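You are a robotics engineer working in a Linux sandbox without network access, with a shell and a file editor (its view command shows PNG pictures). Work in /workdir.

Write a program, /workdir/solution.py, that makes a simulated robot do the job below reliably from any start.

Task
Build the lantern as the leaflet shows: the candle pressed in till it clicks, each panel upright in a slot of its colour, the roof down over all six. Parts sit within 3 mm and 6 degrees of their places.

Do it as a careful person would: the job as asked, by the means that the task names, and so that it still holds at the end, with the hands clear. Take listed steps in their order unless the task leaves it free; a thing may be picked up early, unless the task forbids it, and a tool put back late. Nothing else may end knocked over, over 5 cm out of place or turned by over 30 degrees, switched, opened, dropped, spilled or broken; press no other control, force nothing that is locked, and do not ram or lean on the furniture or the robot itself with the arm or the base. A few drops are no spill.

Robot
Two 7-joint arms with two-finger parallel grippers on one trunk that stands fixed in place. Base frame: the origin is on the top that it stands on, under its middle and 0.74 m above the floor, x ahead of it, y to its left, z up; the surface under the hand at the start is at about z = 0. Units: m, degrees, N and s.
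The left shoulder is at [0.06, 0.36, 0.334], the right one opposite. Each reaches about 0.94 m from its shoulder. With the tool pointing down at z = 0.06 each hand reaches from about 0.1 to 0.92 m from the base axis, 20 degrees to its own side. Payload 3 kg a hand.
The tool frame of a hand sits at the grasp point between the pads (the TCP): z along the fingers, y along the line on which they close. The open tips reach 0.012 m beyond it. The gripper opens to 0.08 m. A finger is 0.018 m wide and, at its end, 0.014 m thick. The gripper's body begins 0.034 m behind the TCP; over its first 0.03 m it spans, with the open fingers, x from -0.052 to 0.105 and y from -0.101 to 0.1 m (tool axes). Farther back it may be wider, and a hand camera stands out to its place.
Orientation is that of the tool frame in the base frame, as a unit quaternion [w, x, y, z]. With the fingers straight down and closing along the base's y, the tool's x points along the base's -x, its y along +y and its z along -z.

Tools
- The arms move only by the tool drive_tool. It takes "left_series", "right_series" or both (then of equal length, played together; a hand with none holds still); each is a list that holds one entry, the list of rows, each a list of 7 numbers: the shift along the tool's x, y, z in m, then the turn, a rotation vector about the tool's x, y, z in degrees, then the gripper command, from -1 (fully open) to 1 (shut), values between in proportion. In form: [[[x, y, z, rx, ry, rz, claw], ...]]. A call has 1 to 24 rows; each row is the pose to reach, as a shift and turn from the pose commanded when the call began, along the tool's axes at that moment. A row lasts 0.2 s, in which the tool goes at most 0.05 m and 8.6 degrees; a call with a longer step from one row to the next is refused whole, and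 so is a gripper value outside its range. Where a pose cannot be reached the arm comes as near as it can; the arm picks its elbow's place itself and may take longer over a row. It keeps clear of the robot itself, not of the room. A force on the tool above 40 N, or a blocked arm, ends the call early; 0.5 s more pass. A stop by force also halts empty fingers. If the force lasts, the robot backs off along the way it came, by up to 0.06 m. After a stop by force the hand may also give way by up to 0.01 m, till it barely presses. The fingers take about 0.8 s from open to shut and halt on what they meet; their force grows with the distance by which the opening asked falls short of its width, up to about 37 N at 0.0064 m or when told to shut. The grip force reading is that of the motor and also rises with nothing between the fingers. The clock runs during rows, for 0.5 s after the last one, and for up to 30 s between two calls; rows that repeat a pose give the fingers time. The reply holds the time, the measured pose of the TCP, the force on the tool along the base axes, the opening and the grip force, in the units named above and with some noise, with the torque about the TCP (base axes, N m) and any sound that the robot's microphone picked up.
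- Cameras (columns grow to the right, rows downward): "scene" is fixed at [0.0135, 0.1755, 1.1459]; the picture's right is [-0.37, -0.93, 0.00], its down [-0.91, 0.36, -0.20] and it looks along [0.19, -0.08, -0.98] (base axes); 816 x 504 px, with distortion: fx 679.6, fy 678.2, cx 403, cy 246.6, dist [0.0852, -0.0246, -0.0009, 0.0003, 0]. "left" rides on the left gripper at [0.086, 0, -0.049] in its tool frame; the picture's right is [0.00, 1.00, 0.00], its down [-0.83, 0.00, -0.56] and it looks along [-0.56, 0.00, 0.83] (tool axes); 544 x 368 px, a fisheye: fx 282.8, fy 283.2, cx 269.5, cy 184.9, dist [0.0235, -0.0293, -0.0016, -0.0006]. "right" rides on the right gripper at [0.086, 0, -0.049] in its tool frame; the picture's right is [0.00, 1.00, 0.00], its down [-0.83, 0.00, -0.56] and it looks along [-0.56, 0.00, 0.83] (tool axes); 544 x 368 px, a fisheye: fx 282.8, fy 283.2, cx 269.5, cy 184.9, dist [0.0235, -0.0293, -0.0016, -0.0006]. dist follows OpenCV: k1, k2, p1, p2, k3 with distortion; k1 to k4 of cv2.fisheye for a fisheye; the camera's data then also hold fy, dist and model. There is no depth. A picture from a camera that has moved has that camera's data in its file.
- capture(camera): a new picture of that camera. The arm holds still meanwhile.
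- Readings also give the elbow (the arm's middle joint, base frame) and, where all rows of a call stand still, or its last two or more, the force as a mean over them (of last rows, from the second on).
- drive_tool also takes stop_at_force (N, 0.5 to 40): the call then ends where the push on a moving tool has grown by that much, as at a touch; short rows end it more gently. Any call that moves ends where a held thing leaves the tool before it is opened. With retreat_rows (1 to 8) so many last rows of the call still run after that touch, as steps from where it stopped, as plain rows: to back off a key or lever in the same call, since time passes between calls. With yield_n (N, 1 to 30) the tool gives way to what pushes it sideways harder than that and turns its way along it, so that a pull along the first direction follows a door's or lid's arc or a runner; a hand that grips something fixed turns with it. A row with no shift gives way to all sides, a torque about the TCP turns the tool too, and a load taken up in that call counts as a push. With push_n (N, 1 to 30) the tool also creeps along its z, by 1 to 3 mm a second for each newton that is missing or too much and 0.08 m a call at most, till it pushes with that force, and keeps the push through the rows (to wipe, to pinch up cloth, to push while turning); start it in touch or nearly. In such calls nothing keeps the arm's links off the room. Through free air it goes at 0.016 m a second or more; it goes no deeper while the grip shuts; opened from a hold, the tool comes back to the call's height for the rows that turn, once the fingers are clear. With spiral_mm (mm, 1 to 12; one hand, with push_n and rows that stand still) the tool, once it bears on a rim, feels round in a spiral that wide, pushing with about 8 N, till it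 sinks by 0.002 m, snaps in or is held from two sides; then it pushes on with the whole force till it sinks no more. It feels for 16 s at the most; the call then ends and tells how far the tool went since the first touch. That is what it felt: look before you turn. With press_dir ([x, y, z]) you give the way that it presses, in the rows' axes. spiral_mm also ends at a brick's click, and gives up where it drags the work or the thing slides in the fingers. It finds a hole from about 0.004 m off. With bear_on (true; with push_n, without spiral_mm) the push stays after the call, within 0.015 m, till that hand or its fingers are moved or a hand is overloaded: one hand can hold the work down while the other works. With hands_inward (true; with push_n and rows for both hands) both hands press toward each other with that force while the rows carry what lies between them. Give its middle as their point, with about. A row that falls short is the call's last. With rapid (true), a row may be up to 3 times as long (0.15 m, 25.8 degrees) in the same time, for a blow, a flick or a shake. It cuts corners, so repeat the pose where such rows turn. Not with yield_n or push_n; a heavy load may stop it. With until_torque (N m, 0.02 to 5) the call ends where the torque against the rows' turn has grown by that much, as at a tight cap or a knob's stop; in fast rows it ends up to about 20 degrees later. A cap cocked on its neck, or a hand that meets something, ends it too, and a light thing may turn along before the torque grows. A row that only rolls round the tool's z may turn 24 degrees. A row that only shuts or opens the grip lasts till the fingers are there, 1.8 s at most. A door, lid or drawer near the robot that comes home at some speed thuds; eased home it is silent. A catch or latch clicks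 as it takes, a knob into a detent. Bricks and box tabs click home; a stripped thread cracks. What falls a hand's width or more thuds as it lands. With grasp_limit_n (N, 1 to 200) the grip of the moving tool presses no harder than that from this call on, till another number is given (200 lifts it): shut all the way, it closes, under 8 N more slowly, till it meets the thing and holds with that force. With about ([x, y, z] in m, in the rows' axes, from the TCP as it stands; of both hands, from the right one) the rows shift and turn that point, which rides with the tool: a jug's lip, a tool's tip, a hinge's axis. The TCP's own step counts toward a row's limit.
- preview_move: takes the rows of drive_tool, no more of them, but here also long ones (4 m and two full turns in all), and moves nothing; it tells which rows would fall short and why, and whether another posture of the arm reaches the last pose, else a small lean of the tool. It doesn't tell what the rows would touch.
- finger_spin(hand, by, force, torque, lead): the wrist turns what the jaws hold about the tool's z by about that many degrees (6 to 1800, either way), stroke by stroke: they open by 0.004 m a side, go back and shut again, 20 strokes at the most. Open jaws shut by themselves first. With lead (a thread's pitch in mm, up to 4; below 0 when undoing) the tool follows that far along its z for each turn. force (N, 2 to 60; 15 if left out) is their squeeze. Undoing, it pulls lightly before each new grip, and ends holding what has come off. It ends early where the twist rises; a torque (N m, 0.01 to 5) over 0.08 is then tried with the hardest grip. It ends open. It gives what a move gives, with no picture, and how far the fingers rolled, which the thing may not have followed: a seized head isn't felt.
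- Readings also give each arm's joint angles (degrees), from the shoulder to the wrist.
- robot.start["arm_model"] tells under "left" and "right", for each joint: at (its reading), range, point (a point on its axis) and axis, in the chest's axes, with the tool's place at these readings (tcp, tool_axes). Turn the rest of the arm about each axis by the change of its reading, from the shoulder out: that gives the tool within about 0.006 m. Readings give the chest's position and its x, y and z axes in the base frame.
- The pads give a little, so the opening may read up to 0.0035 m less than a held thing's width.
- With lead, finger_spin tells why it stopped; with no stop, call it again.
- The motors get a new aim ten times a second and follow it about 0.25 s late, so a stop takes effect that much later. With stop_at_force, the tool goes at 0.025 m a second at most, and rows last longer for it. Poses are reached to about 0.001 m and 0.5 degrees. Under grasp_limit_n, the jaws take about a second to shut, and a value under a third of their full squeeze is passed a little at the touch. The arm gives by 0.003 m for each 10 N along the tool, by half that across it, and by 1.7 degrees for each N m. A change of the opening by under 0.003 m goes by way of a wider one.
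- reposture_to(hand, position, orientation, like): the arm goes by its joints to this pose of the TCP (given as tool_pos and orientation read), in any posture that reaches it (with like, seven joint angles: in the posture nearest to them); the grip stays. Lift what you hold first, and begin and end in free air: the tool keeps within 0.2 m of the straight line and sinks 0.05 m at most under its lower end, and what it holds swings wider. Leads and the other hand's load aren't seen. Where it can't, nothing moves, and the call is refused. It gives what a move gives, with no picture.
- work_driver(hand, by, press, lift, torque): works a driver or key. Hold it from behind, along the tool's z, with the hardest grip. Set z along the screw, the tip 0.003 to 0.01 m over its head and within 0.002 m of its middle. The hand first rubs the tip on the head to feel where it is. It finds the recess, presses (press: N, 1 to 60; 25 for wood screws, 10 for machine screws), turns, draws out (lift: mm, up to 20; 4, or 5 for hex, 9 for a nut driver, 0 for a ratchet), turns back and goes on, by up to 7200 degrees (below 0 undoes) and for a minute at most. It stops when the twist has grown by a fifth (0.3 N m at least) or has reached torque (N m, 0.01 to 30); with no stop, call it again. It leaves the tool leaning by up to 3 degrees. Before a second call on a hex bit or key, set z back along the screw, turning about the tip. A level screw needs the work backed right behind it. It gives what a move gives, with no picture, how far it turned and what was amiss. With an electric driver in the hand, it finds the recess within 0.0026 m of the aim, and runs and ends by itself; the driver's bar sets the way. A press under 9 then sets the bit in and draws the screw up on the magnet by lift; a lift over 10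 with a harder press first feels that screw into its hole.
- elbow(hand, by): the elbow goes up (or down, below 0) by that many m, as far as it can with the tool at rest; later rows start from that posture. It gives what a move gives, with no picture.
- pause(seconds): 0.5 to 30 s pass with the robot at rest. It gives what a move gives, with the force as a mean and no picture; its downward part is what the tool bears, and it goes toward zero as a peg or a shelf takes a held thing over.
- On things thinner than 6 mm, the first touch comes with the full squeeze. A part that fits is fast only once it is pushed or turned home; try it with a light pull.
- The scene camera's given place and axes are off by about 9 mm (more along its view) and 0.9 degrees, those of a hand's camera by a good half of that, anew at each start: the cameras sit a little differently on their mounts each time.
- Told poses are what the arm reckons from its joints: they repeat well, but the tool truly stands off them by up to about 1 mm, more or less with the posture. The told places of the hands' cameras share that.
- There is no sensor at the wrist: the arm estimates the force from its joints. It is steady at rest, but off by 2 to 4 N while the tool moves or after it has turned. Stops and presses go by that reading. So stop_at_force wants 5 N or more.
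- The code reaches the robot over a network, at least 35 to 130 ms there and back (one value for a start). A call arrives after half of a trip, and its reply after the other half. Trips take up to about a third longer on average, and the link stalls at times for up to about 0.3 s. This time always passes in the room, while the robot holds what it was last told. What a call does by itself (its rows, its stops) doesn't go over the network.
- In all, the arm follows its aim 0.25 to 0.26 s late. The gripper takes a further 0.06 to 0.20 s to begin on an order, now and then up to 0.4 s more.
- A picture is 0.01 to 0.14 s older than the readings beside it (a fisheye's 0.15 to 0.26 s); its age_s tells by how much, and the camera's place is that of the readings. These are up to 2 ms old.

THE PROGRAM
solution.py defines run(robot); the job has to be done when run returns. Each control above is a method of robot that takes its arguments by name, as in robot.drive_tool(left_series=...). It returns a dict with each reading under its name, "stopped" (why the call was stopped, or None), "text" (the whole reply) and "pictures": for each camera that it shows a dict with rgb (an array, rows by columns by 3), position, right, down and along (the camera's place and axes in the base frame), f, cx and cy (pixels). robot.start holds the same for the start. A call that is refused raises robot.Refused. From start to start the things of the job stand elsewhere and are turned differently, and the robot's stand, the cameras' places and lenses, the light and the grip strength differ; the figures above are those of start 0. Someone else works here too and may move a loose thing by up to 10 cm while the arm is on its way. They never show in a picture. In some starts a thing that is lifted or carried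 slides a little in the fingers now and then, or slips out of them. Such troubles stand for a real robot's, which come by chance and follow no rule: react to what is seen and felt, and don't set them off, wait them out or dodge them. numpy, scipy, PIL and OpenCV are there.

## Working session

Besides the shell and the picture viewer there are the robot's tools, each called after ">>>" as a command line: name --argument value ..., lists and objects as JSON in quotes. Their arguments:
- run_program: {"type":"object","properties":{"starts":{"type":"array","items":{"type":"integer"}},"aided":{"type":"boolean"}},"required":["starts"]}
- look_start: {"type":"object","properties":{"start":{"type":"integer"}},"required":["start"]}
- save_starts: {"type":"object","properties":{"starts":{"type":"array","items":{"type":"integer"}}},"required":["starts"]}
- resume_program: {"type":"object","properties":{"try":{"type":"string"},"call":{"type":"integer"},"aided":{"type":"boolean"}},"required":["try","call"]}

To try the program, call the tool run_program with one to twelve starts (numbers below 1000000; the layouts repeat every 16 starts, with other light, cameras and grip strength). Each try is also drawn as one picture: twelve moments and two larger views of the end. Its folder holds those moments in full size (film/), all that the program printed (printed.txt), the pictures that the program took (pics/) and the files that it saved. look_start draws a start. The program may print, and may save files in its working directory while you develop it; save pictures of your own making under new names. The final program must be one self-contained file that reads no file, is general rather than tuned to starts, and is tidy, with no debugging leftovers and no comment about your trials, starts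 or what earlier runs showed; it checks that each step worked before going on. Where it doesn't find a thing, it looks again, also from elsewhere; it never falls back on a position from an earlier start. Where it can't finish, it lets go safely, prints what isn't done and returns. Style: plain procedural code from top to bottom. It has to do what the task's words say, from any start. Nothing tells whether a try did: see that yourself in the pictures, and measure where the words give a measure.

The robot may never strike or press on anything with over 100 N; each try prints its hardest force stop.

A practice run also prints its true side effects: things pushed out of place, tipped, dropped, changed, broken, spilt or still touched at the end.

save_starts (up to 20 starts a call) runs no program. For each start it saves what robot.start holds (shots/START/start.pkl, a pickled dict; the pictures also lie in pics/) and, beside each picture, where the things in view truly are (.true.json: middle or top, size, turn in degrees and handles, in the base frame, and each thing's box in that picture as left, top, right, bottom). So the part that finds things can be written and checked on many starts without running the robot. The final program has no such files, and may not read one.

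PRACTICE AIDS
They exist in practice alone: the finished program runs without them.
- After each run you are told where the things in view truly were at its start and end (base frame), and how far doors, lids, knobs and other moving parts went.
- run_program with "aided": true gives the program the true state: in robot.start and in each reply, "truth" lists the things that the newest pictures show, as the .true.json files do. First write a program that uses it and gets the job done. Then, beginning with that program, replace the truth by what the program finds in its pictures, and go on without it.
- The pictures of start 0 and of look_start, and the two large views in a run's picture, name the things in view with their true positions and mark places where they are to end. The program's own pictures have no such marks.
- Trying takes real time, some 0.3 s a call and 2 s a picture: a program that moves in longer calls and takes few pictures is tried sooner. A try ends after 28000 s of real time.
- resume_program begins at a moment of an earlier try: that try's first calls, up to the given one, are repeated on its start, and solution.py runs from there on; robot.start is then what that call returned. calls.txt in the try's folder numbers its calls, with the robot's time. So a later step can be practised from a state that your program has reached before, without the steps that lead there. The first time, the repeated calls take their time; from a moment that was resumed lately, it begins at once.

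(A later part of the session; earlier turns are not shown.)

>>> run_program --starts '[2,6,7,11,12,14]' --aided true

```text
start 2: the program ran to its end; ended at 603 s after 310 calls; force stops 0; side effects: none; picture: runs/020_start2/film.png
truly, at the start (base frame, m): lantern base middle [0.247, -0.003, 0.012], turned -104.0 degrees; pink panel middle [0.277, 0.166, 0.064], turned -93.0 degrees; orange panel middle [0.286, 0.338, 0.064], turned -93.0 degrees; green panel middle [0.388, 0.345, 0.064], turned -90.0 degrees; pink panel middle [0.388, 0.259, 0.064], turned -90.0 degrees; orange panel middle [0.389, 0.173, 0.064], turned -90.0 degrees; green panel middle [0.282, 0.252, 0.064], turned -93.0 degrees; lantern roof middle [0.179, -0.23, 0.034], turned -178.0 degrees; battery candle middle [0.395, 0.01, 0.02], turned -23.0 degrees; leaflet middle [0.555, 0.096, 0.133], turned -87.0 degrees; candle carton middle [0.64, 0.485, 0.035], turned -84.0 degrees; panel holder middle [0.388, 0.259, 0.012], turned -90.0 degrees; panel holder middle [0.282, 0.252, 0.012], turned -93.0 degrees
truly, at the end (base frame, m): lantern base middle [0.249, -0.004, 0.012], turned -104.0 degrees; pink panel middle [0.198, 0.009, 0.064], turned -104.0 degrees; orange panel middle [0.212, -0.041, 0.064], turned -44.0 degrees; green panel middle [0.263, -0.055, 0.064], turned 16.0 degrees; pink panel middle [0.3, -0.016, 0.064], turned -104.0 degrees; green panel middle [0.234, 0.046, 0.064], turned -164.0 degrees; lantern roof middle [0.249, -0.005, 0.147], turned -164.0 degrees; battery candle middle [0.249, -0.004, 0.026], turned -47.0 degrees; cardamom box middle [0.32, -0.965, 0.01], turned -96.0 degrees; saffron box middle [0.2, -0.945, 0.01],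 turned -82.0 degrees; leaflet middle [0.555, 0.096, 0.133], turned -87.0 degrees; panel holder middle [0.279, 0.252, 0.012], turned -92.0 degrees; gift card carton middle [0.64, -0.795, 0.055], turned -86.0 degrees; panel holder middle [0.387, 0.258, 0.012], turned -89.0 degrees
[99] forced drop orange 0.75 [0.281 0.169 0.26 ]
[101] the orange panel slipped out of the fingers
calls 310 wall 520 began 12:08:14 built 8

start 6: the program ran to its end; ended at 749 s after 419 calls; force stops 0; side effects: none; picture: runs/020_start6/film.png
truly, at the start (base frame, m): lantern base middle [0.335, -0.149, 0.012], turned -130.0 degrees; pink panel middle [0.294, 0.039, 0.064], turned -65.0 degrees; orange panel middle [0.22, 0.195, 0.064], turned -65.0 degrees; green panel middle [0.384, 0.197, 0.064], turned -90.0 degrees; pink panel middle [0.383, 0.111, 0.064], turned -90.0 degrees; orange panel middle [0.383, 0.025, 0.064], turned -90.0 degrees; green panel middle [0.257, 0.117, 0.064], turned -65.0 degrees; lantern roof middle [0.404, -0.539, 0.034], turned 47.0 degrees; battery candle middle [0.163, -0.175, 0.02], turned -88.0 degrees; leaflet middle [0.598, -0.039, 0.133], turned -93.0 degrees; panel holder middle [0.383, 0.111, 0.012], turned -90.0 degrees; candle carton middle [0.64, 0.335, 0.035], turned -84.0 degrees; panel holder middle [0.257, 0.117, 0.012], turned -65.0 degrees; lantern kit carton middle [0.63, -0.595, 0.075], turned -94.0 degrees
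truly, at the end (base frame, m): lantern base middle [0.337, -0.147, 0.012], turned -129.0 degrees; pink panel middle [0.378, -0.18, 0.064], turned -128.0 degrees; orange panel middle [0.386, -0.129, 0.064], turned -69.0 degrees; green panel middle [0.464, 0.007, 0.019], turned -92.0 degrees; pink panel middle [0.296, -0.114, 0.064], turned -128.0 degrees; orange panel middle [0.288, -0.166, 0.064], turned -69.0 degrees; green panel middle [0.329, -0.199, 0.064], turned 172.0 degrees; lantern roof middle [0.404, -0.539, 0.034], turned 47.0 degrees; battery candle middle [0.337, -0.147, 0.026], turned 84.0 degrees; leaflet middle [0.598, -0.039, 0.133], turned -93.0 degrees; panel holder middle [0.379, 0.111, 0.012], turned -90.0 degrees; panel holder middle [0.255, 0.116, 0.012], turned -65.0 degrees; saffron box middle [0.2, -1.095, 0.01], turned -82.0 degrees; cardamom box middle [0.32, -1.115, 0.01], turned -96.0 degrees
[104] the candle does not go into its place
[194] forced drop green 0.74 [0.375 0.028 0.262]
[196] the green panel slipped out of the fingers
[316] neither hand can get the green panel
[344] neither hand can get the green panel
[391] neither hand can get the green panel
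[418] neither hand can get the green panel
[419] Not done: the green panel, the roof.
calls 419 wall 659 began 12:08:15 built 6

start 7: the program ran to its end; ended at 643 s after 332 calls; force stops 0; side effects: none; picture: runs/020_start7/film.png
truly, at the start (base frame, m): lantern base middle [0.267, -0.176, 0.012], turned 46.0 degrees; pink panel middle [0.171, 0.023, 0.064], turned -104.0 degrees; orange panel middle [0.213, 0.19, 0.064], turned -104.0 degrees; green panel middle [0.368, 0.214, 0.064], turned -89.0 degrees; pink panel middle [0.369, 0.128, 0.064], turned -89.0 degrees; orange panel middle [0.37, 0.042, 0.064], turned -89.0 degrees; green panel middle [0.192, 0.107, 0.064], turned -104.0 degrees; lantern roof middle [0.416, -0.585, 0.034], turned 84.0 degrees; battery candle middle [0.244, -0.388, 0.02], turned -137.0 degrees; candle carton middle [0.64, 0.285, 0.035], turned -84.0 degrees; leaflet middle [0.594, -0.156, 0.133], turned -91.0 degrees; panel holder middle [0.369, 0.128, 0.012], turned -89.0 degrees; lantern kit carton middle [0.63, -0.645, 0.075], turned -94.0 degrees
truly, at the end (base frame, m): lantern base middle [0.266, -0.175, 0.012], turned 46.0 degrees; pink panel middle [0.305, -0.211, 0.064], turned -134.0 degrees; orange panel middle [0.317, -0.16, 0.064], turned 106.0 degrees; green panel middle [0.255, -0.226, 0.064], turned 167.0 degrees; pink panel middle [0.229, -0.138, 0.064], turned -133.0 degrees; orange panel middle [0.216, -0.19, 0.064], turned 107.0 degrees; green panel middle [0.278, -0.124, 0.064], turned 166.0 degrees; lantern roof middle [0.266, -0.175, 0.147], turned -134.0 degrees; battery candle middle [0.266, -0.175, 0.026], turned 150.0 degrees; salt cup middle [0.28, 0.75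, 0.018], turned -90.0 degrees; chili cup middle [0.37, 0.735, 0.018], turned -90.0 degrees; panel holder middle [0.189, 0.108, 0.012], turned -100.0 degrees; panel holder middle [0.359, 0.128, 0.012], turned -88.0 degrees; leaflet middle [0.594, -0.156, 0.133], turned -91.0 degrees
[74] forced drop orange 0.57 [0.252 0.015 0.258]
[76] the orange panel slipped out of the fingers
[233] the pink panel is not where it was
calls 332 wall 501 began 12:08:35 built 8

start 11: the program ran to its end; ended at 590 s after 329 calls; force stops 0; side effects: none; picture: runs/020_start11/film.png
truly, at the start (base frame, m): lantern base middle [0.35, -0.149, 0.012], turned 59.0 degrees; pink panel middle [0.257, 0.079, 0.064], turned -107.0 degrees; orange panel middle [0.308, 0.243, 0.064], turned -107.0 degrees; green panel middle [0.4, 0.293, 0.064], turned -92.0 degrees; pink panel middle [0.396, 0.207, 0.064], turned -92.0 degrees; orange panel middle [0.393, 0.121, 0.064], turned -92.0 degrees; green panel middle [0.283, 0.161, 0.064], turned -107.0 degrees; lantern roof middle [0.245, -0.355, 0.034], turned -175.0 degrees; battery candle middle [0.127, -0.077, 0.02], turned -146.0 degrees; leaflet middle [0.578, -0.078, 0.133], turned -94.0 degrees; candle carton middle [0.64, 0.385, 0.035], turned -84.0 degrees; lantern kit carton middle [0.63, -0.545, 0.075], turned -94.0 degrees; panel holder middle [0.396, 0.207, 0.012], turned -92.0 degrees
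truly, at the end (base frame, m): lantern base middle [0.351, -0.151, 0.012], turned 59.0 degrees; pink panel middle [0.306, -0.123, 0.064], turned -121.0 degrees; orange panel middle [0.396, -0.126, 0.064], turned -61.0 degrees; green panel middle [0.351, -0.098, 0.064], turned -1.0 degrees; pink panel middle [0.396, -0.178, 0.064], turned -121.0 degrees; orange panel middle [0.304, -0.176, 0.064], turned -61.0 degrees; green panel middle [0.35, -0.203, 0.064], turned 179.0 degrees; lantern roof middle [0.349, -0.151, 0.147], turned 179.0 degrees; leaflet middle [0.578, -0.078, 0.133], turned -94.0 degrees; panel holder middle [0.282, 0.161, 0.012], turned -107.0 degrees; saffron box middle [0.2, -1.045, 0.01], turned -82.0 degrees; cardamom box middle [0.32, -1.065, 0.01], turned -96.0 degrees; panel holder middle [0.396, 0.207, 0.012], turned -93.0 degrees; gift card carton middle [0.64, -0.895, 0.055], turned -86.0 degrees
[138] forced drop green 0.1 [0.37  0.249 0.249]
[140] the green panel slipped out of the fingers
calls 329 wall 492 began 12:08:36 built 8

start 12: the program ran to its end; ended at 559 s after 301 calls; force stops 0; side effects: none; picture: runs/020_start12/film.png
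truly, at the start (base frame, m): lantern base middle [0.279, -0.161, 0.012], turned 167.0 degrees; pink panel middle [0.21, -0.018, 0.064], turned -70.0 degrees; orange panel middle [0.153, 0.144, 0.064], turned -70.0 degrees; green panel middle [0.402, 0.206, 0.064], turned -99.0 degrees; pink panel middle [0.388, 0.121, 0.064], turned -99.0 degrees; orange panel middle [0.374, 0.036, 0.064], turned -99.0 degrees; green panel middle [0.182, 0.063, 0.064], turned -70.0 degrees; lantern roof middle [0.254, -0.474, 0.034], turned 166.0 degrees; battery candle middle [0.376, -0.333, 0.02], turned -84.0 degrees; leaflet middle [0.598, -0.211, 0.133], turned -87.0 degrees; panel holder middle [0.388, 0.121, 0.012], turned -99.0 degrees; lantern kit carton middle [0.63, -0.595, 0.075], turned -94.0 degrees; candle carton middle [0.64, 0.335, 0.035], turned -84.0 degrees
truly, at the end (base frame, m): lantern base middle [0.281, -0.162, 0.012], turned 168.0 degrees; pink panel middle [0.269, -0.213, 0.064], turned -12.0 degrees; orange panel middle [0.32, -0.197, 0.064], turned -132.0 degrees; green panel middle [0.331, -0.146, 0.064], turned -72.0 degrees; pink panel middle [0.292, -0.111, 0.064], turned 168.0 degrees; orange panel middle [0.242, -0.127, 0.064], turned -132.0 degrees; green panel middle [0.23, -0.178, 0.064], turned -72.0 degrees; lantern roof middle [0.281, -0.162, 0.147], turned -132.0 degrees; battery candle middle [0.281, -0.162, 0.026], turned -76.0 degrees; panel holder middle [0.181, 0.063, 0.012], turned -70.0 degrees; panel holder middle [0.387, 0.121, 0.012], turned -100.0 degrees; leaflet middle [0.598, -0.211, 0.133], turned -87.0 degrees
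[112] forced drop green 0.03 [0.426 0.19  0.246]
[114] the green panel slipped out of the fingers
calls 301 wall 474 began 12:08:15 built 8

start 14: the program ran to its end; ended at 649 s after 353 calls; force stops 0; side effects: none; picture: runs/020_start14/film.png
truly, at the start (base frame, m): lantern base middle [0.221, -0.119, 0.012], turned -53.0 degrees; pink panel middle [0.243, 0.074, 0.064], turned -79.0 degrees; orange panel middle [0.211, 0.243, 0.064], turned -79.0 degrees; green panel middle [0.418, 0.155, 0.064], turned -79.0 degrees; pink panel middle [0.434, 0.071, 0.064], turned -79.0 degrees; orange panel middle [0.45, -0.014, 0.064], turned -79.0 degrees; green panel middle [0.227, 0.159, 0.064], turned -79.0 degrees; lantern roof middle [0.359, -0.457, 0.034], turned -137.0 degrees; battery candle middle [0.206, -0.256, 0.02], turned 173.0 degrees; leaflet middle [0.599, -0.165, 0.133], turned -90.0 degrees; candle carton middle [0.64, 0.335, 0.035], turned -84.0 degrees; panel holder middle [0.434, 0.071, 0.012], turned -79.0 degrees; lantern kit carton middle [0.63, -0.595, 0.075], turned -94.0 degrees; panel holder middle [0.227, 0.159, 0.012], turned -79.0 degrees
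truly, at the end (base frame, m): lantern base middle [0.222, -0.119, 0.012], turned -53.0 degrees; pink panel middle [0.263, -0.088, 0.064], turned -53.0 degrees; orange panel middle [0.215, -0.067, 0.064], turned 7.0 degrees; green panel middle [0.27, -0.14, 0.064], turned -113.0 degrees; pink panel middle [0.18, -0.151, 0.064], turned 127.0 degrees; orange panel middle [0.228, -0.171, 0.064], turned 7.0 degrees; green panel middle [0.173, -0.099, 0.064], turned -113.0 degrees; lantern roof middle [0.222, -0.119, 0.147], turned -53.0 degrees; battery candle middle [0.222, -0.119, 0.026], turned 180.0 degrees; salt cup middle [0.28, 0.8, 0.018], turned -90.0 degrees; chili cup middle [0.37, 0.785, 0.018], turned -90.0 degrees; turmeric cup middle [0.35, 0.875, 0.018], turned -90.0 degrees; cardamom cup middle [0.26, 0.895, 0.018], turned -90.0 degrees; mustard seed cup middle [0.35, 0.965, 0.018], turned -90.0 degrees; cumin cup middle [0.435, 0.915, 0.018], turned -90.0 degrees; panel holder middle [0.224, 0.158, 0.012], turned -78.0 degrees
[147] forced drop orange 0.63 [ 0.296 -0.083  0.258]
[149] the orange panel slipped out of the fingers
[229] the right arm refused to move: it found no way there; nothing moved
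[230] the right arm refused to move: it found no way there; nothing moved
[231] the right arm refused to move: it found no way there; nothing moved
[232] the right arm refused to move: it found no way there; nothing moved
[232] the right hand cannot get where it is needed
calls 353 wall 554 began 12:08:15 built 8
```

```bash
cd /workdir; ls; ls dev src; wc -l src/*.py; ls -d */ ; ls tries 2>/dev/null | tail -20
```

```text
__pycache__
dev
old
pics
plotlay.py
runs
shots
solution.py
src
start0
truth16.txt
view
dev:
cal005.pkl
d1.py
d2.py
d3.py
d4.py
d5.py
d6.py
dbg.py
e1.py
e2.py
e3.py
e4.py
f1.py
f2.py
f3.py
fallen.pkl
g1.py
g2.py
g3.py
g4.py
g5.py
g6.py
kin.py
lay.py
lg.py
lib.py
mem.sh
mk.sh
mock.py
mock2.py
mockall.sh
mont.py
pics.py
reach.py
res.py
s1.py
t1.py
top.py
tr.py
vis.py
wrap.py
x1.py
x2.py
x3.py
x4.py
x5.py
x6.py
xlib.py

src:
a_head.py
b_see.py
c_plan.py
d_move.py
e_find.py
f_job.py
g_rescue.py
h_run.py
  160 src/a_head.py
  287 src/b_see.py
  184 src/c_plan.py
  101 src/d_move.py
  181 src/e_find.py
  294 src/f_job.py
  135 src/g_rescue.py
  118 src/h_run.py
 1460 total
__pycache__/
dev/
old/
pics/
runs/
shots/
src/
start0/
view/
```

```bash
cd /workdir; cat src/a_head.py src/d_move.py
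```

```text
"""Builds the lantern: presses the candle in, stands the six panels in their slots and puts the roof on.

Everything is found with the two hand cameras, by laying models of the parts over the pictures.
Poses are 4 x 4 matrices in the base frame; lengths are in m, angles in degrees.
"""
import cv2
import numpy as np
from scipy.optimize import least_squares
from scipy.sparse.csgraph import shortest_path
from scipy.spatial import ConvexHull
from scipy.spatial.transform import Rotation

HANDS = ('left', 'right')
OTHER = {'left': 'right', 'right': 'left'}
SIDE = {'left': 1, 'right': -1}
COLOURS = ('green', 'pink', 'orange')
ARMS = {}    # per hand: its model, joint angles, commanded pose, opening and load
MOUNT = {}   # per hand: how far its camera sits off the told place
THINGS = []  # what is known to be on the table
HOMES = []   # where the holders stood at first


class Trouble(Exception):
    """A step did not work."""


# ---------------------------------------------------------------- poses

def frame(position=(0, 0, 0), rotation=np.eye(3)):
    pose = np.eye(4)
    pose[:3, :3], pose[:3, 3] = rotation, position
    return pose


def shift(x=0.0, y=0.0, z=0.0):
    return frame((x, y, z))


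def turn(axes, degrees):
    return frame(rotation=Rotation.from_euler(axes, degrees, degrees=True).as_matrix())


def nudge(step):
    return frame(step[:3], Rotation.from_rotvec(step[3:]).as_matrix())


def inverse(pose):
    return np.linalg.inv(pose)


def apply(pose, points):
    return np.asarray(points) @ pose[:3, :3].T + pose[:3, 3]


def distance(a, b):
    return np.linalg.norm(a[:3, 3] - b[:3, 3])


def angle(a, b):
    return np.degrees(Rotation.from_matrix(a[:3, :3].T @ b[:3, :3]).magnitude())


def yaw_of(pose):
    return np.degrees(np.arctan2(pose[1, 0], pose[0, 0]))


def downward(yaw, tilt=0.0):
    """The tool pointing down. At yaw 0 its camera is on the robot's side; at tilt 34 that looks straight down."""
    return turn('z', yaw) @ turn('y', 180 + tilt)


# ---------------------------------------------------------------- shapes

def solid(corners, colour=None, spacing=0.003):
    """A convex body: its faces, and points along its edges with the two faces that meet there."""
    corners = np.array(corners, float)
    hull = ConvexHull(corners)
    normals, edges = hull.equations[:, :3], []
    for face, (simplex, neighbours) in enumerate(zip(hull.simplices, hull.neighbors)):
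        for k, neighbour in enumerate(neighbours):
            if neighbour > face and normals[face] @ normals[neighbour] < 0.9999:
                a, b = corners[np.delete(simplex, k)]
                length = np.linalg.norm(b - a)
                for t in np.linspace(0, 1, max(3 if colour in COLOURS else 1, int(length / spacing)) + 2)[1:-1]:
                    edges.append([a + t * (b - a), (b - a) / length, normals[face], normals[neighbour]])
    return dict(colour=colour, corners=corners, planes=np.unique(hull.equations.round(7), axis=0), edges=np.array(edges))


def ring(radius, z, sides, phase=0.0):
    angles = (np.arange(sides) + phase) * 2 * np.pi / sides
    return [[radius * np.cos(a), radius * np.sin(a), z] for a in angles]


def hexagon(apothem, z):
    return ring(apothem / np.cos(np.pi / 6), z, 6)


def box(low, high, colour=None, spacing=0.003):
    return solid([[x, y, z] for x in (low[0], high[0]) for y in (low[1], high[1]) for z in (low[2], high[2])], colour, spacing)


def post(x, y, radius, top):
    return solid(apply(shift(x, y), ring(radius, -0.1, 16) + ring(radius, top, 16)), spacing=1)


# Each part's frame lies in the middle of its underside. A panel goes by the name of its colour.
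RIM_PROFILE = [(0.0658, 0.006), (0.0658, 0.023), (0.0558, 0.023), (0.0542, 0.02), (0.0542, 0.006)]
SHAPES = {
    'base': [solid([hexagon(a, z)[j % 6] for a, z in RIM_PROFILE for j in (k, k + 1)], COLOURS[k % 3]) for k in range(6)]
    + [solid(hexagon(0.0502, 0) + hexagon(0.0502, 0.02) + hexagon(0.0486, 0.023))],
    'candle': [solid(ring(0.019, 0, 32) + ring(0.019, 0.019, 32), 'white', 0.005),
               solid(ring(0.002, 0.019, 12) + ring(0.005, 0.025, 12) + [[0, 0, 0.039]])],
    'roof': [solid(hexagon(0.069, 0.0105) + hexagon(0.012, 0.039), 'yellow'),
             solid(ring(0.011, 0.036, 24) + ring(0.011, 0.058, 24) + [[0, 0, 0.068]], 'red', 0.004)],
    'holder': [box((-0.125, -0.028, 0), (0.125, 0.028, 0.006), 'wood', 0.006),
               box((-0.125, -0.0122, 0.006), (0.125, 0.0122, 0.023), 'wood', 0.006)],
    'leaflet': [solid([[x, y, z] for y in (-0.21, 0.21) for x, z in ((0, 0), (0.134, 0.265), (0.14, 0.265), (0.19, 0))], 'white', 0.015)],
    **{colour: [box((-0.027, -0.00175, 0), (0.027, 0.00175, 0.115), colour)] for colour in COLOURS}}
FINGER = [solid([[s * x, y, z] for s in (-1, 1) for x, y, z in
                 ((0.01, 0, 0.013), (0.01, 0.015, 0.013), (0.012, 0, -0.012), (0.012, 0.018, -0.008))], spacing=1),
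          solid([[s * 0.013, y, z] for s in (-1, 1) for y, z in ((0.003, -0.01), (0.021, -0.001), (0.046, -0.032), (0.003, -0.04))], spacing=1)]
FLOOR = 0.006
SLOTS = [turn('z', 30 + 60 * k) @ shift(0.0522, 0, FLOOR) @ turn('z', 90) for k in range(6)]
MAST = [post(0, 0, 0.055, 0.085), post(0, 0, 0.02, 1.3), box((-0.11, -0.035, 0), (0.09, 0.035, 0.12), spacing=1)]
TRUNK = [post(0.06, -0.36, 0.104, 0.25), post(0.06, 0.36, 0.104, 0.25), box((-0.2, -0.47, 0), (0.003, 0.47, 0.2), spacing=1)]
FIXTURES = MAST + TRUNK + [box((0.64, -2, -1), (2, 2, 2), spacing=9)]


def add_thing(kind, pose, shape=None):
    shape = shape or SHAPES[kind]
    hull = solid(corners_of(shape), spacing=0.02 if kind in SHAPES else 0.05)
    THINGS.append(dict(kind=kind, pose=pose, shape=shape, hull=hull, seat=None, fallen=False))
    return THINGS[-1]


def things(*kinds):
    return [thing for thing in THINGS if thing['kind'] in kinds]


def all_but(*left_out):
    return [thing for thing in THINGS if not any(thing is other for other in left_out)]


def corners_of(shape):
    return np.vstack([part['corners'] for part in shape])


def middle_of(kind):
    return (corners_of(SHAPES[kind]).min(0) + corners_of(SHAPES[kind]).max(0)) / 2


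def gap_to(thing, points):
    """How far outside a thing's hull the nearest of the points lies."""
    planes = thing['hull']['planes'] @ inverse(thing['pose'])
    return (np.asarray(points) @ planes[:, :3].T + planes[:, 3]).max(-1).min()


def gap_between(one, other):
    return min(gap_to(a, apply(b['pose'], b['hull']['edges'][:, 0])) for a, b in ((one, other), (other, one)))


# ---------------------------------------------------------------- moving

def take_readings(reply):
    for hand, arm in ARMS.items():
        w, x, y, z = reply[hand + '_orientation']
        arm.update(pose=frame(reply[hand + '_tool_pos'], Rotation.from_quat([x, y, z, w]).as_matrix()),
                   joints=np.array(reply[hand + '_joint angles']), opening=reply[hand + '_opening'])


def command(robot, hand, goal, control, arguments):
    """Makes one call that moves a hand to a goal. Returns its reply, which also tells whether the hand arrived."""
    arm = ARMS[hand]
    try:
        reply = control(**arguments)
    except robot.Refused as refusal:
        raise Trouble('the %s arm refused to move: %s' % (hand, refusal))
    take_readings(reply)
    load = arm['load']
    if load:
        load['pose'] = arm['pose'] @ load['in_hand']
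        if arm['opening'] < load['width'] / 2:
            arm['load'] = None
            set_fingers(robot, hand, load['width'])
            raise Trouble('%s slipped out of the fingers' % name_of(load['kind']))
    return dict(reply, arrived=not reply['stopped'] and distance(arm['pose'], goal) < 0.005 and angle(arm['pose'], goal) < 2.5)


def follow(robot, hand, poses, **options):
    """Moves a hand through the poses, one a row."""
    arm = ARMS[hand]
    steps = [inverse(arm['pose']) @ pose for pose in poses]
    rows = [[*step[:3, 3].tolist(), *Rotation.from_matrix(step[:3, :3]).as_rotvec(degrees=True).tolist(), arm['claw']] for step in steps]
    return command(robot, hand, poses[-1], robot.drive_tool, {hand + '_series': [rows], **options})


def drive(robot, hand, goal, step, rest=1, **options):
    """Moves a hand straight towards a goal, at most step m a row."""
    start = ARMS[hand]['pose']
    relative = inverse(start) @ goal
    whole = np.r_[relative[:3, 3], Rotation.from_matrix(relative[:3, :3]).as_rotvec()]
    count = min(int(max(distance(start, goal) / step, angle(start, goal) / 7)) + 1, 24 - rest)
    return follow(robot, hand, [start @ nudge(whole * min(k / count, 1)) for k in range(1, count + rest + 1)], **options)


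def glide(robot, hand, goal, step=0.035, **options):
    """Moves a hand straight to a goal. The force reading jumps at times, so only a second stop counts."""
    if not any(drive(robot, hand, goal, step, **options)['arrived'] for _ in range(2)):
        raise Trouble('the %s hand did not get through' % hand)


def set_fingers(robot, hand, opening):
    arm = ARMS[hand]
    if arm['claw'] != 1 - opening / 0.04:
        arm['claw'] = 1 - opening / 0.04
        drive(robot, hand, arm['pose'], 1, rest=0)


def travel(robot, hand, joints):
    """Takes an arm to a posture, by a free way and in legs that are short enough to be followed closely."""
    arm = ARMS[hand]
    for node in route(hand, joints):
        legs = int(np.abs((node - arm['joints']) / [60, 60, 60, 60, 100, 100, 180]).max()) + 1
        for stop in np.linspace(arm['joints'], node, legs + 1)[1:]:
            pose = forward(hand, stop)[0][0]
            x, y, z, w = Rotation.from_matrix(pose[:3, :3]).as_quat().tolist()
            reply = command(robot, hand, pose, robot.reposture_to,
                            dict(hand=hand, position=pose[:3, 3].tolist(), orientation=[w, x, y, z], like=stop.tolist()))
            if not reply['arrived']:
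                raise Trouble('the %s arm was stopped on its way (%s)' % (hand, reply['stopped']))


def reach(robot, hand, chains, obstacles, extra_strain=0.0):
    """Takes an arm to the start of the chain of poses that it follows best, and returns which. An idle other arm makes way."""
    arm, idle = ARMS[hand], ARMS[OTHER[hand]]
    aside = parked(OTHER[hand], chains[0][-1][:3, 3])
    if not idle['load'] and np.abs(idle['joints'] - aside).max() > 10:
        try:
            travel(robot, OTHER[hand], aside)
        except Trouble as trouble:
            print(trouble)
    for _ in range(4):
        strain, joints = postures(hand, chains, obstacles, arm['opening'], arm['load'], idle['joints'])
        best, load = np.argmin(strain + extra_strain), arm['load']
        if not np.isfinite(strain[best]):
            break
        try:
            travel(robot, hand, joints[best])
            return best
        except Trouble as trouble:
            if arm['load'] is not load:
                raise
            print(trouble)
            arm['shunned'].append(joints[best])
    raise Trouble('the %s hand cannot get where it is needed' % hand)


def look(robot, hand):
    arm = ARMS[hand]
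    return make_view(hand, robot.capture(camera=hand)['pictures'][hand], arm['pose'], arm['opening'])
```

```bash
cd /workdir; cat src/f_job.py
```

```text
# ---------------------------------------------------------------- choosing grips

# Per part: its width in the fingers, their opening, the height and tilts of the grip, the step between the grip's turns, the turn after
# which the part looks the same, how far to the side the hand looks from when taking and when placing it, and how deep its seat is.
HANDLING = {
    'candle': dict(width=0.038, opening=0.053, height=0.021, tilts=(0, 15, -15, 28, -28), step=20, symmetry=20, aside=(0, 0), depth=0.008),
    'roof': dict(width=0.022, opening=0.046, height=0.053, tilts=(0, 15, -15, 28, -28, 40), step=20, symmetry=60, aside=(0, 0.19), depth=0.008),
    **{colour: dict(width=0.0035, opening=0.024, height=0.101, tilts=(0, 10, -10), step=180, symmetry=180, aside=(0.028, 0.028), depth=0.017)
       for colour in COLOURS}}
# The leaflet's steps: the candle, three panels side by side, the other three, the roof.
STEPS = [('candle', shift(z=FLOOR))] + [(COLOURS[k % 3], SLOTS[k]) for k in (5, 4, 3, 2, 1, 0)] + [('roof', shift(z=0.113))]
CARRY_HEIGHT = 0.145


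def open_steps():
    return [(kind, seat) for kind, seat in STEPS
            if not any(thing['seat'] is not None and distance(thing['seat'], seat) < 0.01 for thing in things(kind))]


def loose(*kinds):
    return [thing for thing in things(*kinds) if thing['seat'] is None]


def riders(host):
    """The parts that stand in the base or in a holder."""
    return [thing for thing in things('candle', *COLOURS) if not thing['fallen'] and gap_to(host, thing['pose'][:3, 3]) < 0]


def level(thing):
    """A thing's pose without its lean, and at the same place where it is gripped."""
    height = HANDLING[thing['kind']]['height']
    return frame(apply(thing['pose'], [0, 0, height])) @ turn('z', yaw_of(thing['pose'])) @ shift(z=-height)


def way_to(pose, grip, aside):
    """The tool's way to a part at this pose: high up and to the side, lower down to look, right over it, at it."""
    tool = pose @ grip
    x, y = aside * tool[:2, 1]
    return [shift(x, y, max(0.045, CARRY_HEIGHT - pose[2, 3])) @ tool, shift(x, y, 0.045) @ tool, shift(z=0.03) @ tool, tool]


def outward(host, seat, grip):
    """The sides along the grip's y from which a seat can be approached."""
    across = (seat @ grip)[:2, 1] @ seat[:2, 3]
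    return (np.sign(across),) * 2 if host['kind'] == 'base' and abs(across) > 0.02 else (1, -1)


def grips_for(kind):
    """The tool poses, in a part's frame, at which it can be held, and how awkward each is."""
    handling = HANDLING[kind]
    options = [(yaw, tilt) for tilt in handling['tilts'] for yaw in range(0, 360, handling['step'])]
    return [shift(z=handling['height'] + abs(tilt) / 20000) @ downward(yaw, tilt) for yaw, tilt in options], np.abs(options)[:, 1] / 25


def taking_ways(thing, onward=()):
    """Every way to a standing part, two for each grip, each going on through the given shifts."""
    aside = HANDLING[thing['kind']]['aside'][0]
    ways = [way_to(level(thing), grip, side * aside) for grip in grips_for(thing['kind'])[0] for side in (1, -1)]
    return [way + [step @ way[-1] for step in onward] for way in ways]


def in_the_way_of(thing):
    return all_but(thing, *[base for base in things('base') if thing['kind'] == 'candle' and distance(base['pose'], thing['pose']) < 0.035])


def taking_strain(hand, thing, onward=()):
    """Per grip, the least strain with which a hand takes a standing part."""
    return postures(hand, taking_ways(thing, onward), in_the_way_of(thing), HANDLING[thing['kind']]['opening'])[0].reshape(-1, 2).min(1)


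def placing_strain(hand, kind, host, seat, thing=None):
    """Per grip, the least strain with which a part that is held so goes into a seat, turned whichever way fits."""
    handling, (grips, awkwardness) = HANDLING[kind], grips_for(kind)
    ways = [way_to(host['pose'] @ seat, grip, side * handling['aside'][1]) for grip in grips for side in outward(host, seat, grip)]
    strain = postures(hand, ways, all_but(thing, host), handling['width'] + 0.01)[0]
    strain = strain.reshape(len(handling['tilts']), 360 // handling['symmetry'], -1, 2)
    return np.broadcast_to(strain.min((1, 3))[:, None], strain.shape[:3]).ravel() + awkwardness


def plan(thing, seat):
    """The least strain with which a standing part gets to its seat, the hand that takes it, and the strain each grip brings later on.

    A panel may pass from one hand to the other by way of a holder."""
    taking = {hand: taking_strain(hand, thing) for hand in HANDS}
    placing = {hand: placing_strain(hand, thing['kind'], things('base')[0], seat, thing) for hand in HANDS}
    options = [(hand, placing[hand]) for hand in HANDS]
    if thing['kind'] in COLOURS:
        options += [(hand, grips_for(thing['kind'])[1] + placing[OTHER[hand]].min() + 25) for hand in HANDS]
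    return min([((taking[hand] + later).min(), hand, later) for hand, later in options], key=lambda option: option[0])


# ---------------------------------------------------------------- taking and placing

# How far off the measured seat a part is set at each try: x, y and turn.
TRIES = [(0, 0, 0), (0, 0, 0), (0, 0, 1), (0, 0, -1), (0.001, 0, 0), (-0.001, 0, 0), (0, 0.001, 0), (0, -0.001, 0)]
IN_HAND = np.array([0.004, 0.001, 0.002, 0.01, 0.04, 0.01])
ACROSS_PADS = np.array([1e-5, 0.001, 1e-5, 0.004, 1e-5, 1e-5])


def close_on(robot, hand, thing, grip, width):
    """Shuts the fingers and checks that they hold something of that width."""
    arm = ARMS[hand]
    before = arm['opening']
    set_fingers(robot, hand, 0)
    if abs(arm['opening'] - width + 0.001) > 0.003 or arm['opening'] < 0.0015:
        set_fingers(robot, hand, before)
        raise Trouble('the fingers missed %s' % name_of(thing['kind']))
    arm['load'] = thing
    thing.update(in_hand=inverse(grip), width=width)


def let_go(robot, hand):
    ARMS[hand]['load'] = None
    set_fingers(robot, hand, ARMS[hand]['opening'] + 0.0125)


def seize(robot, hand, thing, later_strain, onward=()):
    """Grips a standing part. Returns the way that the hand came by."""
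    handling = HANDLING[thing['kind']]
    set_fingers(robot, hand, handling['opening'])
    chosen = reach(robot, hand, taking_ways(thing, onward), in_the_way_of(thing), np.repeat(later_strain, 2))
    glide(robot, hand, taking_ways(thing)[chosen][1], rest=2, stop_at_force=15)
    locate(look(robot, hand), thing if thing['seat'] is None else things('base')[0])
    way = taking_ways(thing)[chosen]
    glide(robot, hand, way[2], stop_at_force=10)
    glide(robot, hand, way[3], 0.005, stop_at_force=8)
    close_on(robot, hand, thing, grips_for(thing['kind'])[0][chosen // 2], handling['width'])
    return way


def take(robot, hand, thing, later_strain):
    high, _, over, _ = seize(robot, hand, thing, later_strain)
    glide(robot, hand, over, 0.01, rest=0)
    glide(robot, hand, high)


def measure_panel(view, tool, thing):
    """A held panel's pose. The pads fix its plane; the two ends of the edge that faces the camera show how it has slid and swung."""
    pose, shares = fit([view], thing['shape'], tool @ thing['in_hand'], freedom=ACROSS_PADS, pivot=tool, reaches=(6, 4, 3, 2))
    near = 0.027 * np.sign(apply(inverse(pose), eye(view)[:3, 3])[0])
    pixels = project(view, apply(pose, grid([near], [0], np.arange(-0.25, 0.135, 0.0002))))
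    pixels = pixels[in_picture(view, pixels)]
    pixels = np.stack([np.interp(np.arange(pixels[0, 1], pixels[-1, 1], 0.25), pixels[:, 1], pixels[:, k]) for k in (0, 1)], 1)
    rgb = sum(sample(view['image'], pixels[None] + [k, 0]) for k in (-1, 0, 1))[0] / 3
    like, rows = likeness(rgb, thing['kind']), pixels[4:-4, 1]
    corners = np.array([[near, 0, 0], [near, 0, 0.115]])
    expected = project(view, apply(pose, corners))[:, 1]
    change = np.linalg.norm(rgb[8:] - rgb[:-8], axis=1)
    covered = np.convolve(like, np.ones(120) / 120)[119:][8:]
    tip = change * covered ** 2 * (1.1 - like[:-8]) / (1 + ((rows - expected[0]) / 40) ** 2) * (rows < expected[1] - 60)
    top = np.abs(np.log(rgb[8:].sum(1) / rgb[:-8].sum(1))) * like[8:] * like[:-8] / (1 + ((rows - expected[1]) / 25) ** 2)
    seen = rows[[tip.argmax(), top.argmax()]]
    moved = lambda slip: tool @ nudge([0, 0, slip[0], 0, slip[1], 0]) @ inverse(tool) @ pose
    slip = least_squares(lambda slip: project(view, apply(moved(slip), corners))[:, 1] - seen, [0, 0], x_scale=[0.001, 0.01]).x
    return moved(slip), covered[tip.argmax()]


def held_sideways(thing):
    return abs(thing['in_hand'][2, 2]) < 0.5


def measure_load(view, hand):
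    arm = ARMS[hand]
    thing = arm['load']
    if thing['kind'] in COLOURS and not held_sideways(thing):
        pose, share = measure_panel(view, arm['pose'], thing)
    else:
        pose, (share,) = fit([view], thing['shape'], arm['pose'] @ thing['in_hand'], all_but(thing), IN_HAND, arm['pose'], WIDE)
    print('.held', thing['kind'], (inverse(thing['in_hand']) @ inverse(arm['pose']) @ pose)[:3, 3].round(4), angle(arm['pose'] @ thing['in_hand'], pose), share)
    if share < 0.3:
        raise Trouble('%s is not to be made out in the fingers' % name_of(thing['kind']))
    thing['pose'], thing['in_hand'] = pose, inverse(arm['pose']) @ pose


def press_home(robot, hand, tool):
    """Lowers the load till it bears on something. Returns whether that was its seat."""
    arm = ARMS[hand]
    kind = arm['load']['kind']
    glide(robot, hand, shift(z=HANDLING[kind]['depth'] + 0.004) @ tool, rest=2, stop_at_force=10)
    for _ in range(2):
        reply = drive(robot, hand, shift(z=-0.012) @ tool, 0.003, stop_at_force=15 if kind == 'candle' else 8)
        clicked, down = 'snap' in reply['text'] or 'click' in reply['text'], abs(arm['pose'][2, 3] - tool[2, 3]) < 0.003
        if clicked if kind == 'candle' else reply['stopped'] and down:
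            return True
    return False


def place(robot, hand, host, seats):
    """Sets a hand's load into the base or a holder, at whichever of the seats suits best. Returns False if it reaches none."""
    arm = ARMS[hand]
    thing, handling = arm['load'], HANDLING[arm['load']['kind']]
    seats = [seat @ turn('z', yaw) for seat in seats for yaw in range(0, 360, handling['symmetry'])]
    options = [(seat, side * handling['aside'][1]) for seat in seats for side in outward(host, seat, inverse(thing['in_hand']))]
    way = lambda seat, aside: way_to(host['pose'] @ seat, inverse(thing['in_hand']), aside)
    ways = [way(*option) for option in options]
    if not ways or np.isinf(postures(hand, ways, all_but(thing, host), arm['opening'], thing)[0]).all():
        return False
    seat, aside = options[reach(robot, hand, ways, all_but(thing, host))]
    for x, y, yaw in TRIES:
        glide(robot, hand, way(seat, aside)[1], rest=2, stop_at_force=15)
        view = look(robot, hand)
        measure_load(view, hand)
        locate(view, host, with_panels=thing['kind'] == 'roof')
        _, beside, over, at = way(seat @ shift(x, y) @ turn('z', yaw), aside)
        glide(robot, hand, over, 0.02, rest=0, stop_at_force=15)
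        if press_home(robot, hand, at):
            break
        drive(robot, hand, shift(z=over[2, 3] - arm['pose'][2, 3]) @ arm['pose'], 0.015, rest=0)
    else:
        raise Trouble('%s does not go into its place' % name_of(thing['kind']))
    if thing['kind'] in COLOURS:
        locate(look(robot, hand), host)
    let_go(robot, hand)
    thing.update(pose=host['pose'] @ seat, seat=seat if host['kind'] == 'base' else None, fallen=False)
    glide(robot, hand, over, 0.015, rest=0)
    glide(robot, hand, beside, rest=2)
    view = look(robot, hand)
    if thing['kind'] in COLOURS and fit([view], thing['shape'], thing['pose'], all_but(thing), LEANING / 5)[1][0] < 0.3:
        thing['seat'] = None
        raise Trouble('%s did not stay in its place' % name_of(thing['kind']))
    glide(robot, hand, shift(z=max(0, 0.17 - beside[2, 3])) @ beside, rest=0)
    return True


def stand_in_holder(robot, hand, taker):
    """Stands a held panel in a holder, at a free place from which the taker can get it. Returns whether there was one."""
    thing = ARMS[hand]['load']
    for holder in things('holder'):
        others = [(inverse(holder['pose']) @ panel['pose'])[0, 3] for panel in riders(holder) if panel is not thing]
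        seats = [shift(x, 0, FLOOR) for x in np.linspace(-0.09, 0.09, 9) if all(abs(x - other) > 0.065 for other in others)]
        if place(robot, hand, holder, [seat for seat in seats if placing_strain(taker, thing['kind'], holder, seat, thing).min() < 6]):
            return True
    return False


# ---------------------------------------------------------------- making room

def slide(group, offset):
    for thing in group:
        thing['pose'] = offset @ thing['pose']


def hardships(host):
    """How hard it is for the better hand to get at each open slot of the base, or at each panel in a holder."""
    if host['kind'] == 'base':
        strains = [[placing_strain(hand, kind, host, seat).min() for hand in HANDS] for kind, seat in open_steps() if kind in COLOURS]
    else:
        strains = [[taking_strain(hand, panel).min() for hand in HANDS] for panel in riders(host)]
    return np.array([min(*pair, 20) for pair in strains])


def drag(robot, host, offset):
    """Slides the base or a holder over the table, by a part that stands in it. Returns whether a hand could get at one."""
    onward = [offset, shift(z=0.045) @ offset]
    options = [(taking_strain(hand, part, onward).min() + 40 * distance(part['pose'], host['pose']), hand, part)
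               for part in riders(host) for hand in HANDS]
    strain, hand, part = min(options, key=lambda option: option[0], default=(np.inf, None, None))
    if np.isinf(strain):
        return False
    group = [host] + [rider for rider in riders(host) if rider is not part]
    tool = seize(robot, hand, part, grips_for(part['kind'])[1], onward)[-1]
    drive(robot, hand, offset @ tool, 0.005, stop_at_force=12)
    slide(group, offset)
    let_go(robot, hand)
    glide(robot, hand, shift(z=0.045) @ ARMS[hand]['pose'], 0.015, rest=2)
    locate(look(robot, hand), host)
    glide(robot, hand, shift(z=max(0, 0.17 - ARMS[hand]['pose'][2, 3])) @ ARMS[hand]['pose'], rest=0)
    return True


def make_room(robot, host):
    """Where the base or a holder stands too near the robot for the hands to get at it, slides it a little way off."""
    now, pose = hardships(host), host['pose']
    if not (now > 6).any():
        return
    if host['kind'] == 'base':
        offsets = [frame(point) for radius in (0.025, 0.045, 0.07) for point in ring(radius, 0, 12) if point[0] > -0.001]
    else:
        offsets = [pose @ shift(y=y) @ turn('z', yaw) @ inverse(pose) for y in (-0.03, -0.015, 0, 0.015, 0.03) for yaw in (0, -12, 12)]
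        offsets = [offset for offset in offsets if any(distance(offset @ pose, home) < 0.035 and abs((offset @ pose)[:, 0] @ home[:, 1]) < 0.25
                                                       for home in HOMES)]
    group, options = [host] + riders(host), []
    for offset in offsets:
        slide(group, offset)
        if all(gap_between(host, other) > 0.01 for other in all_but(*group)):
            options.append((hardships(host).sum() + 60 * distance(host['pose'], pose) + angle(host['pose'], pose) / 8, offset))
        slide(group, inverse(offset))
    for hardship, offset in sorted(options, key=lambda option: option[0])[:3]:
        if hardship < now.sum() - 2:
            print('PLAN drag', host['kind'], now.round(1), ((offset @ pose)[:2, 3] - pose[:2, 3]).round(3), round(yaw_of(offset)), round(hardship, 1))
            if drag(robot, host, offset):
                return
```

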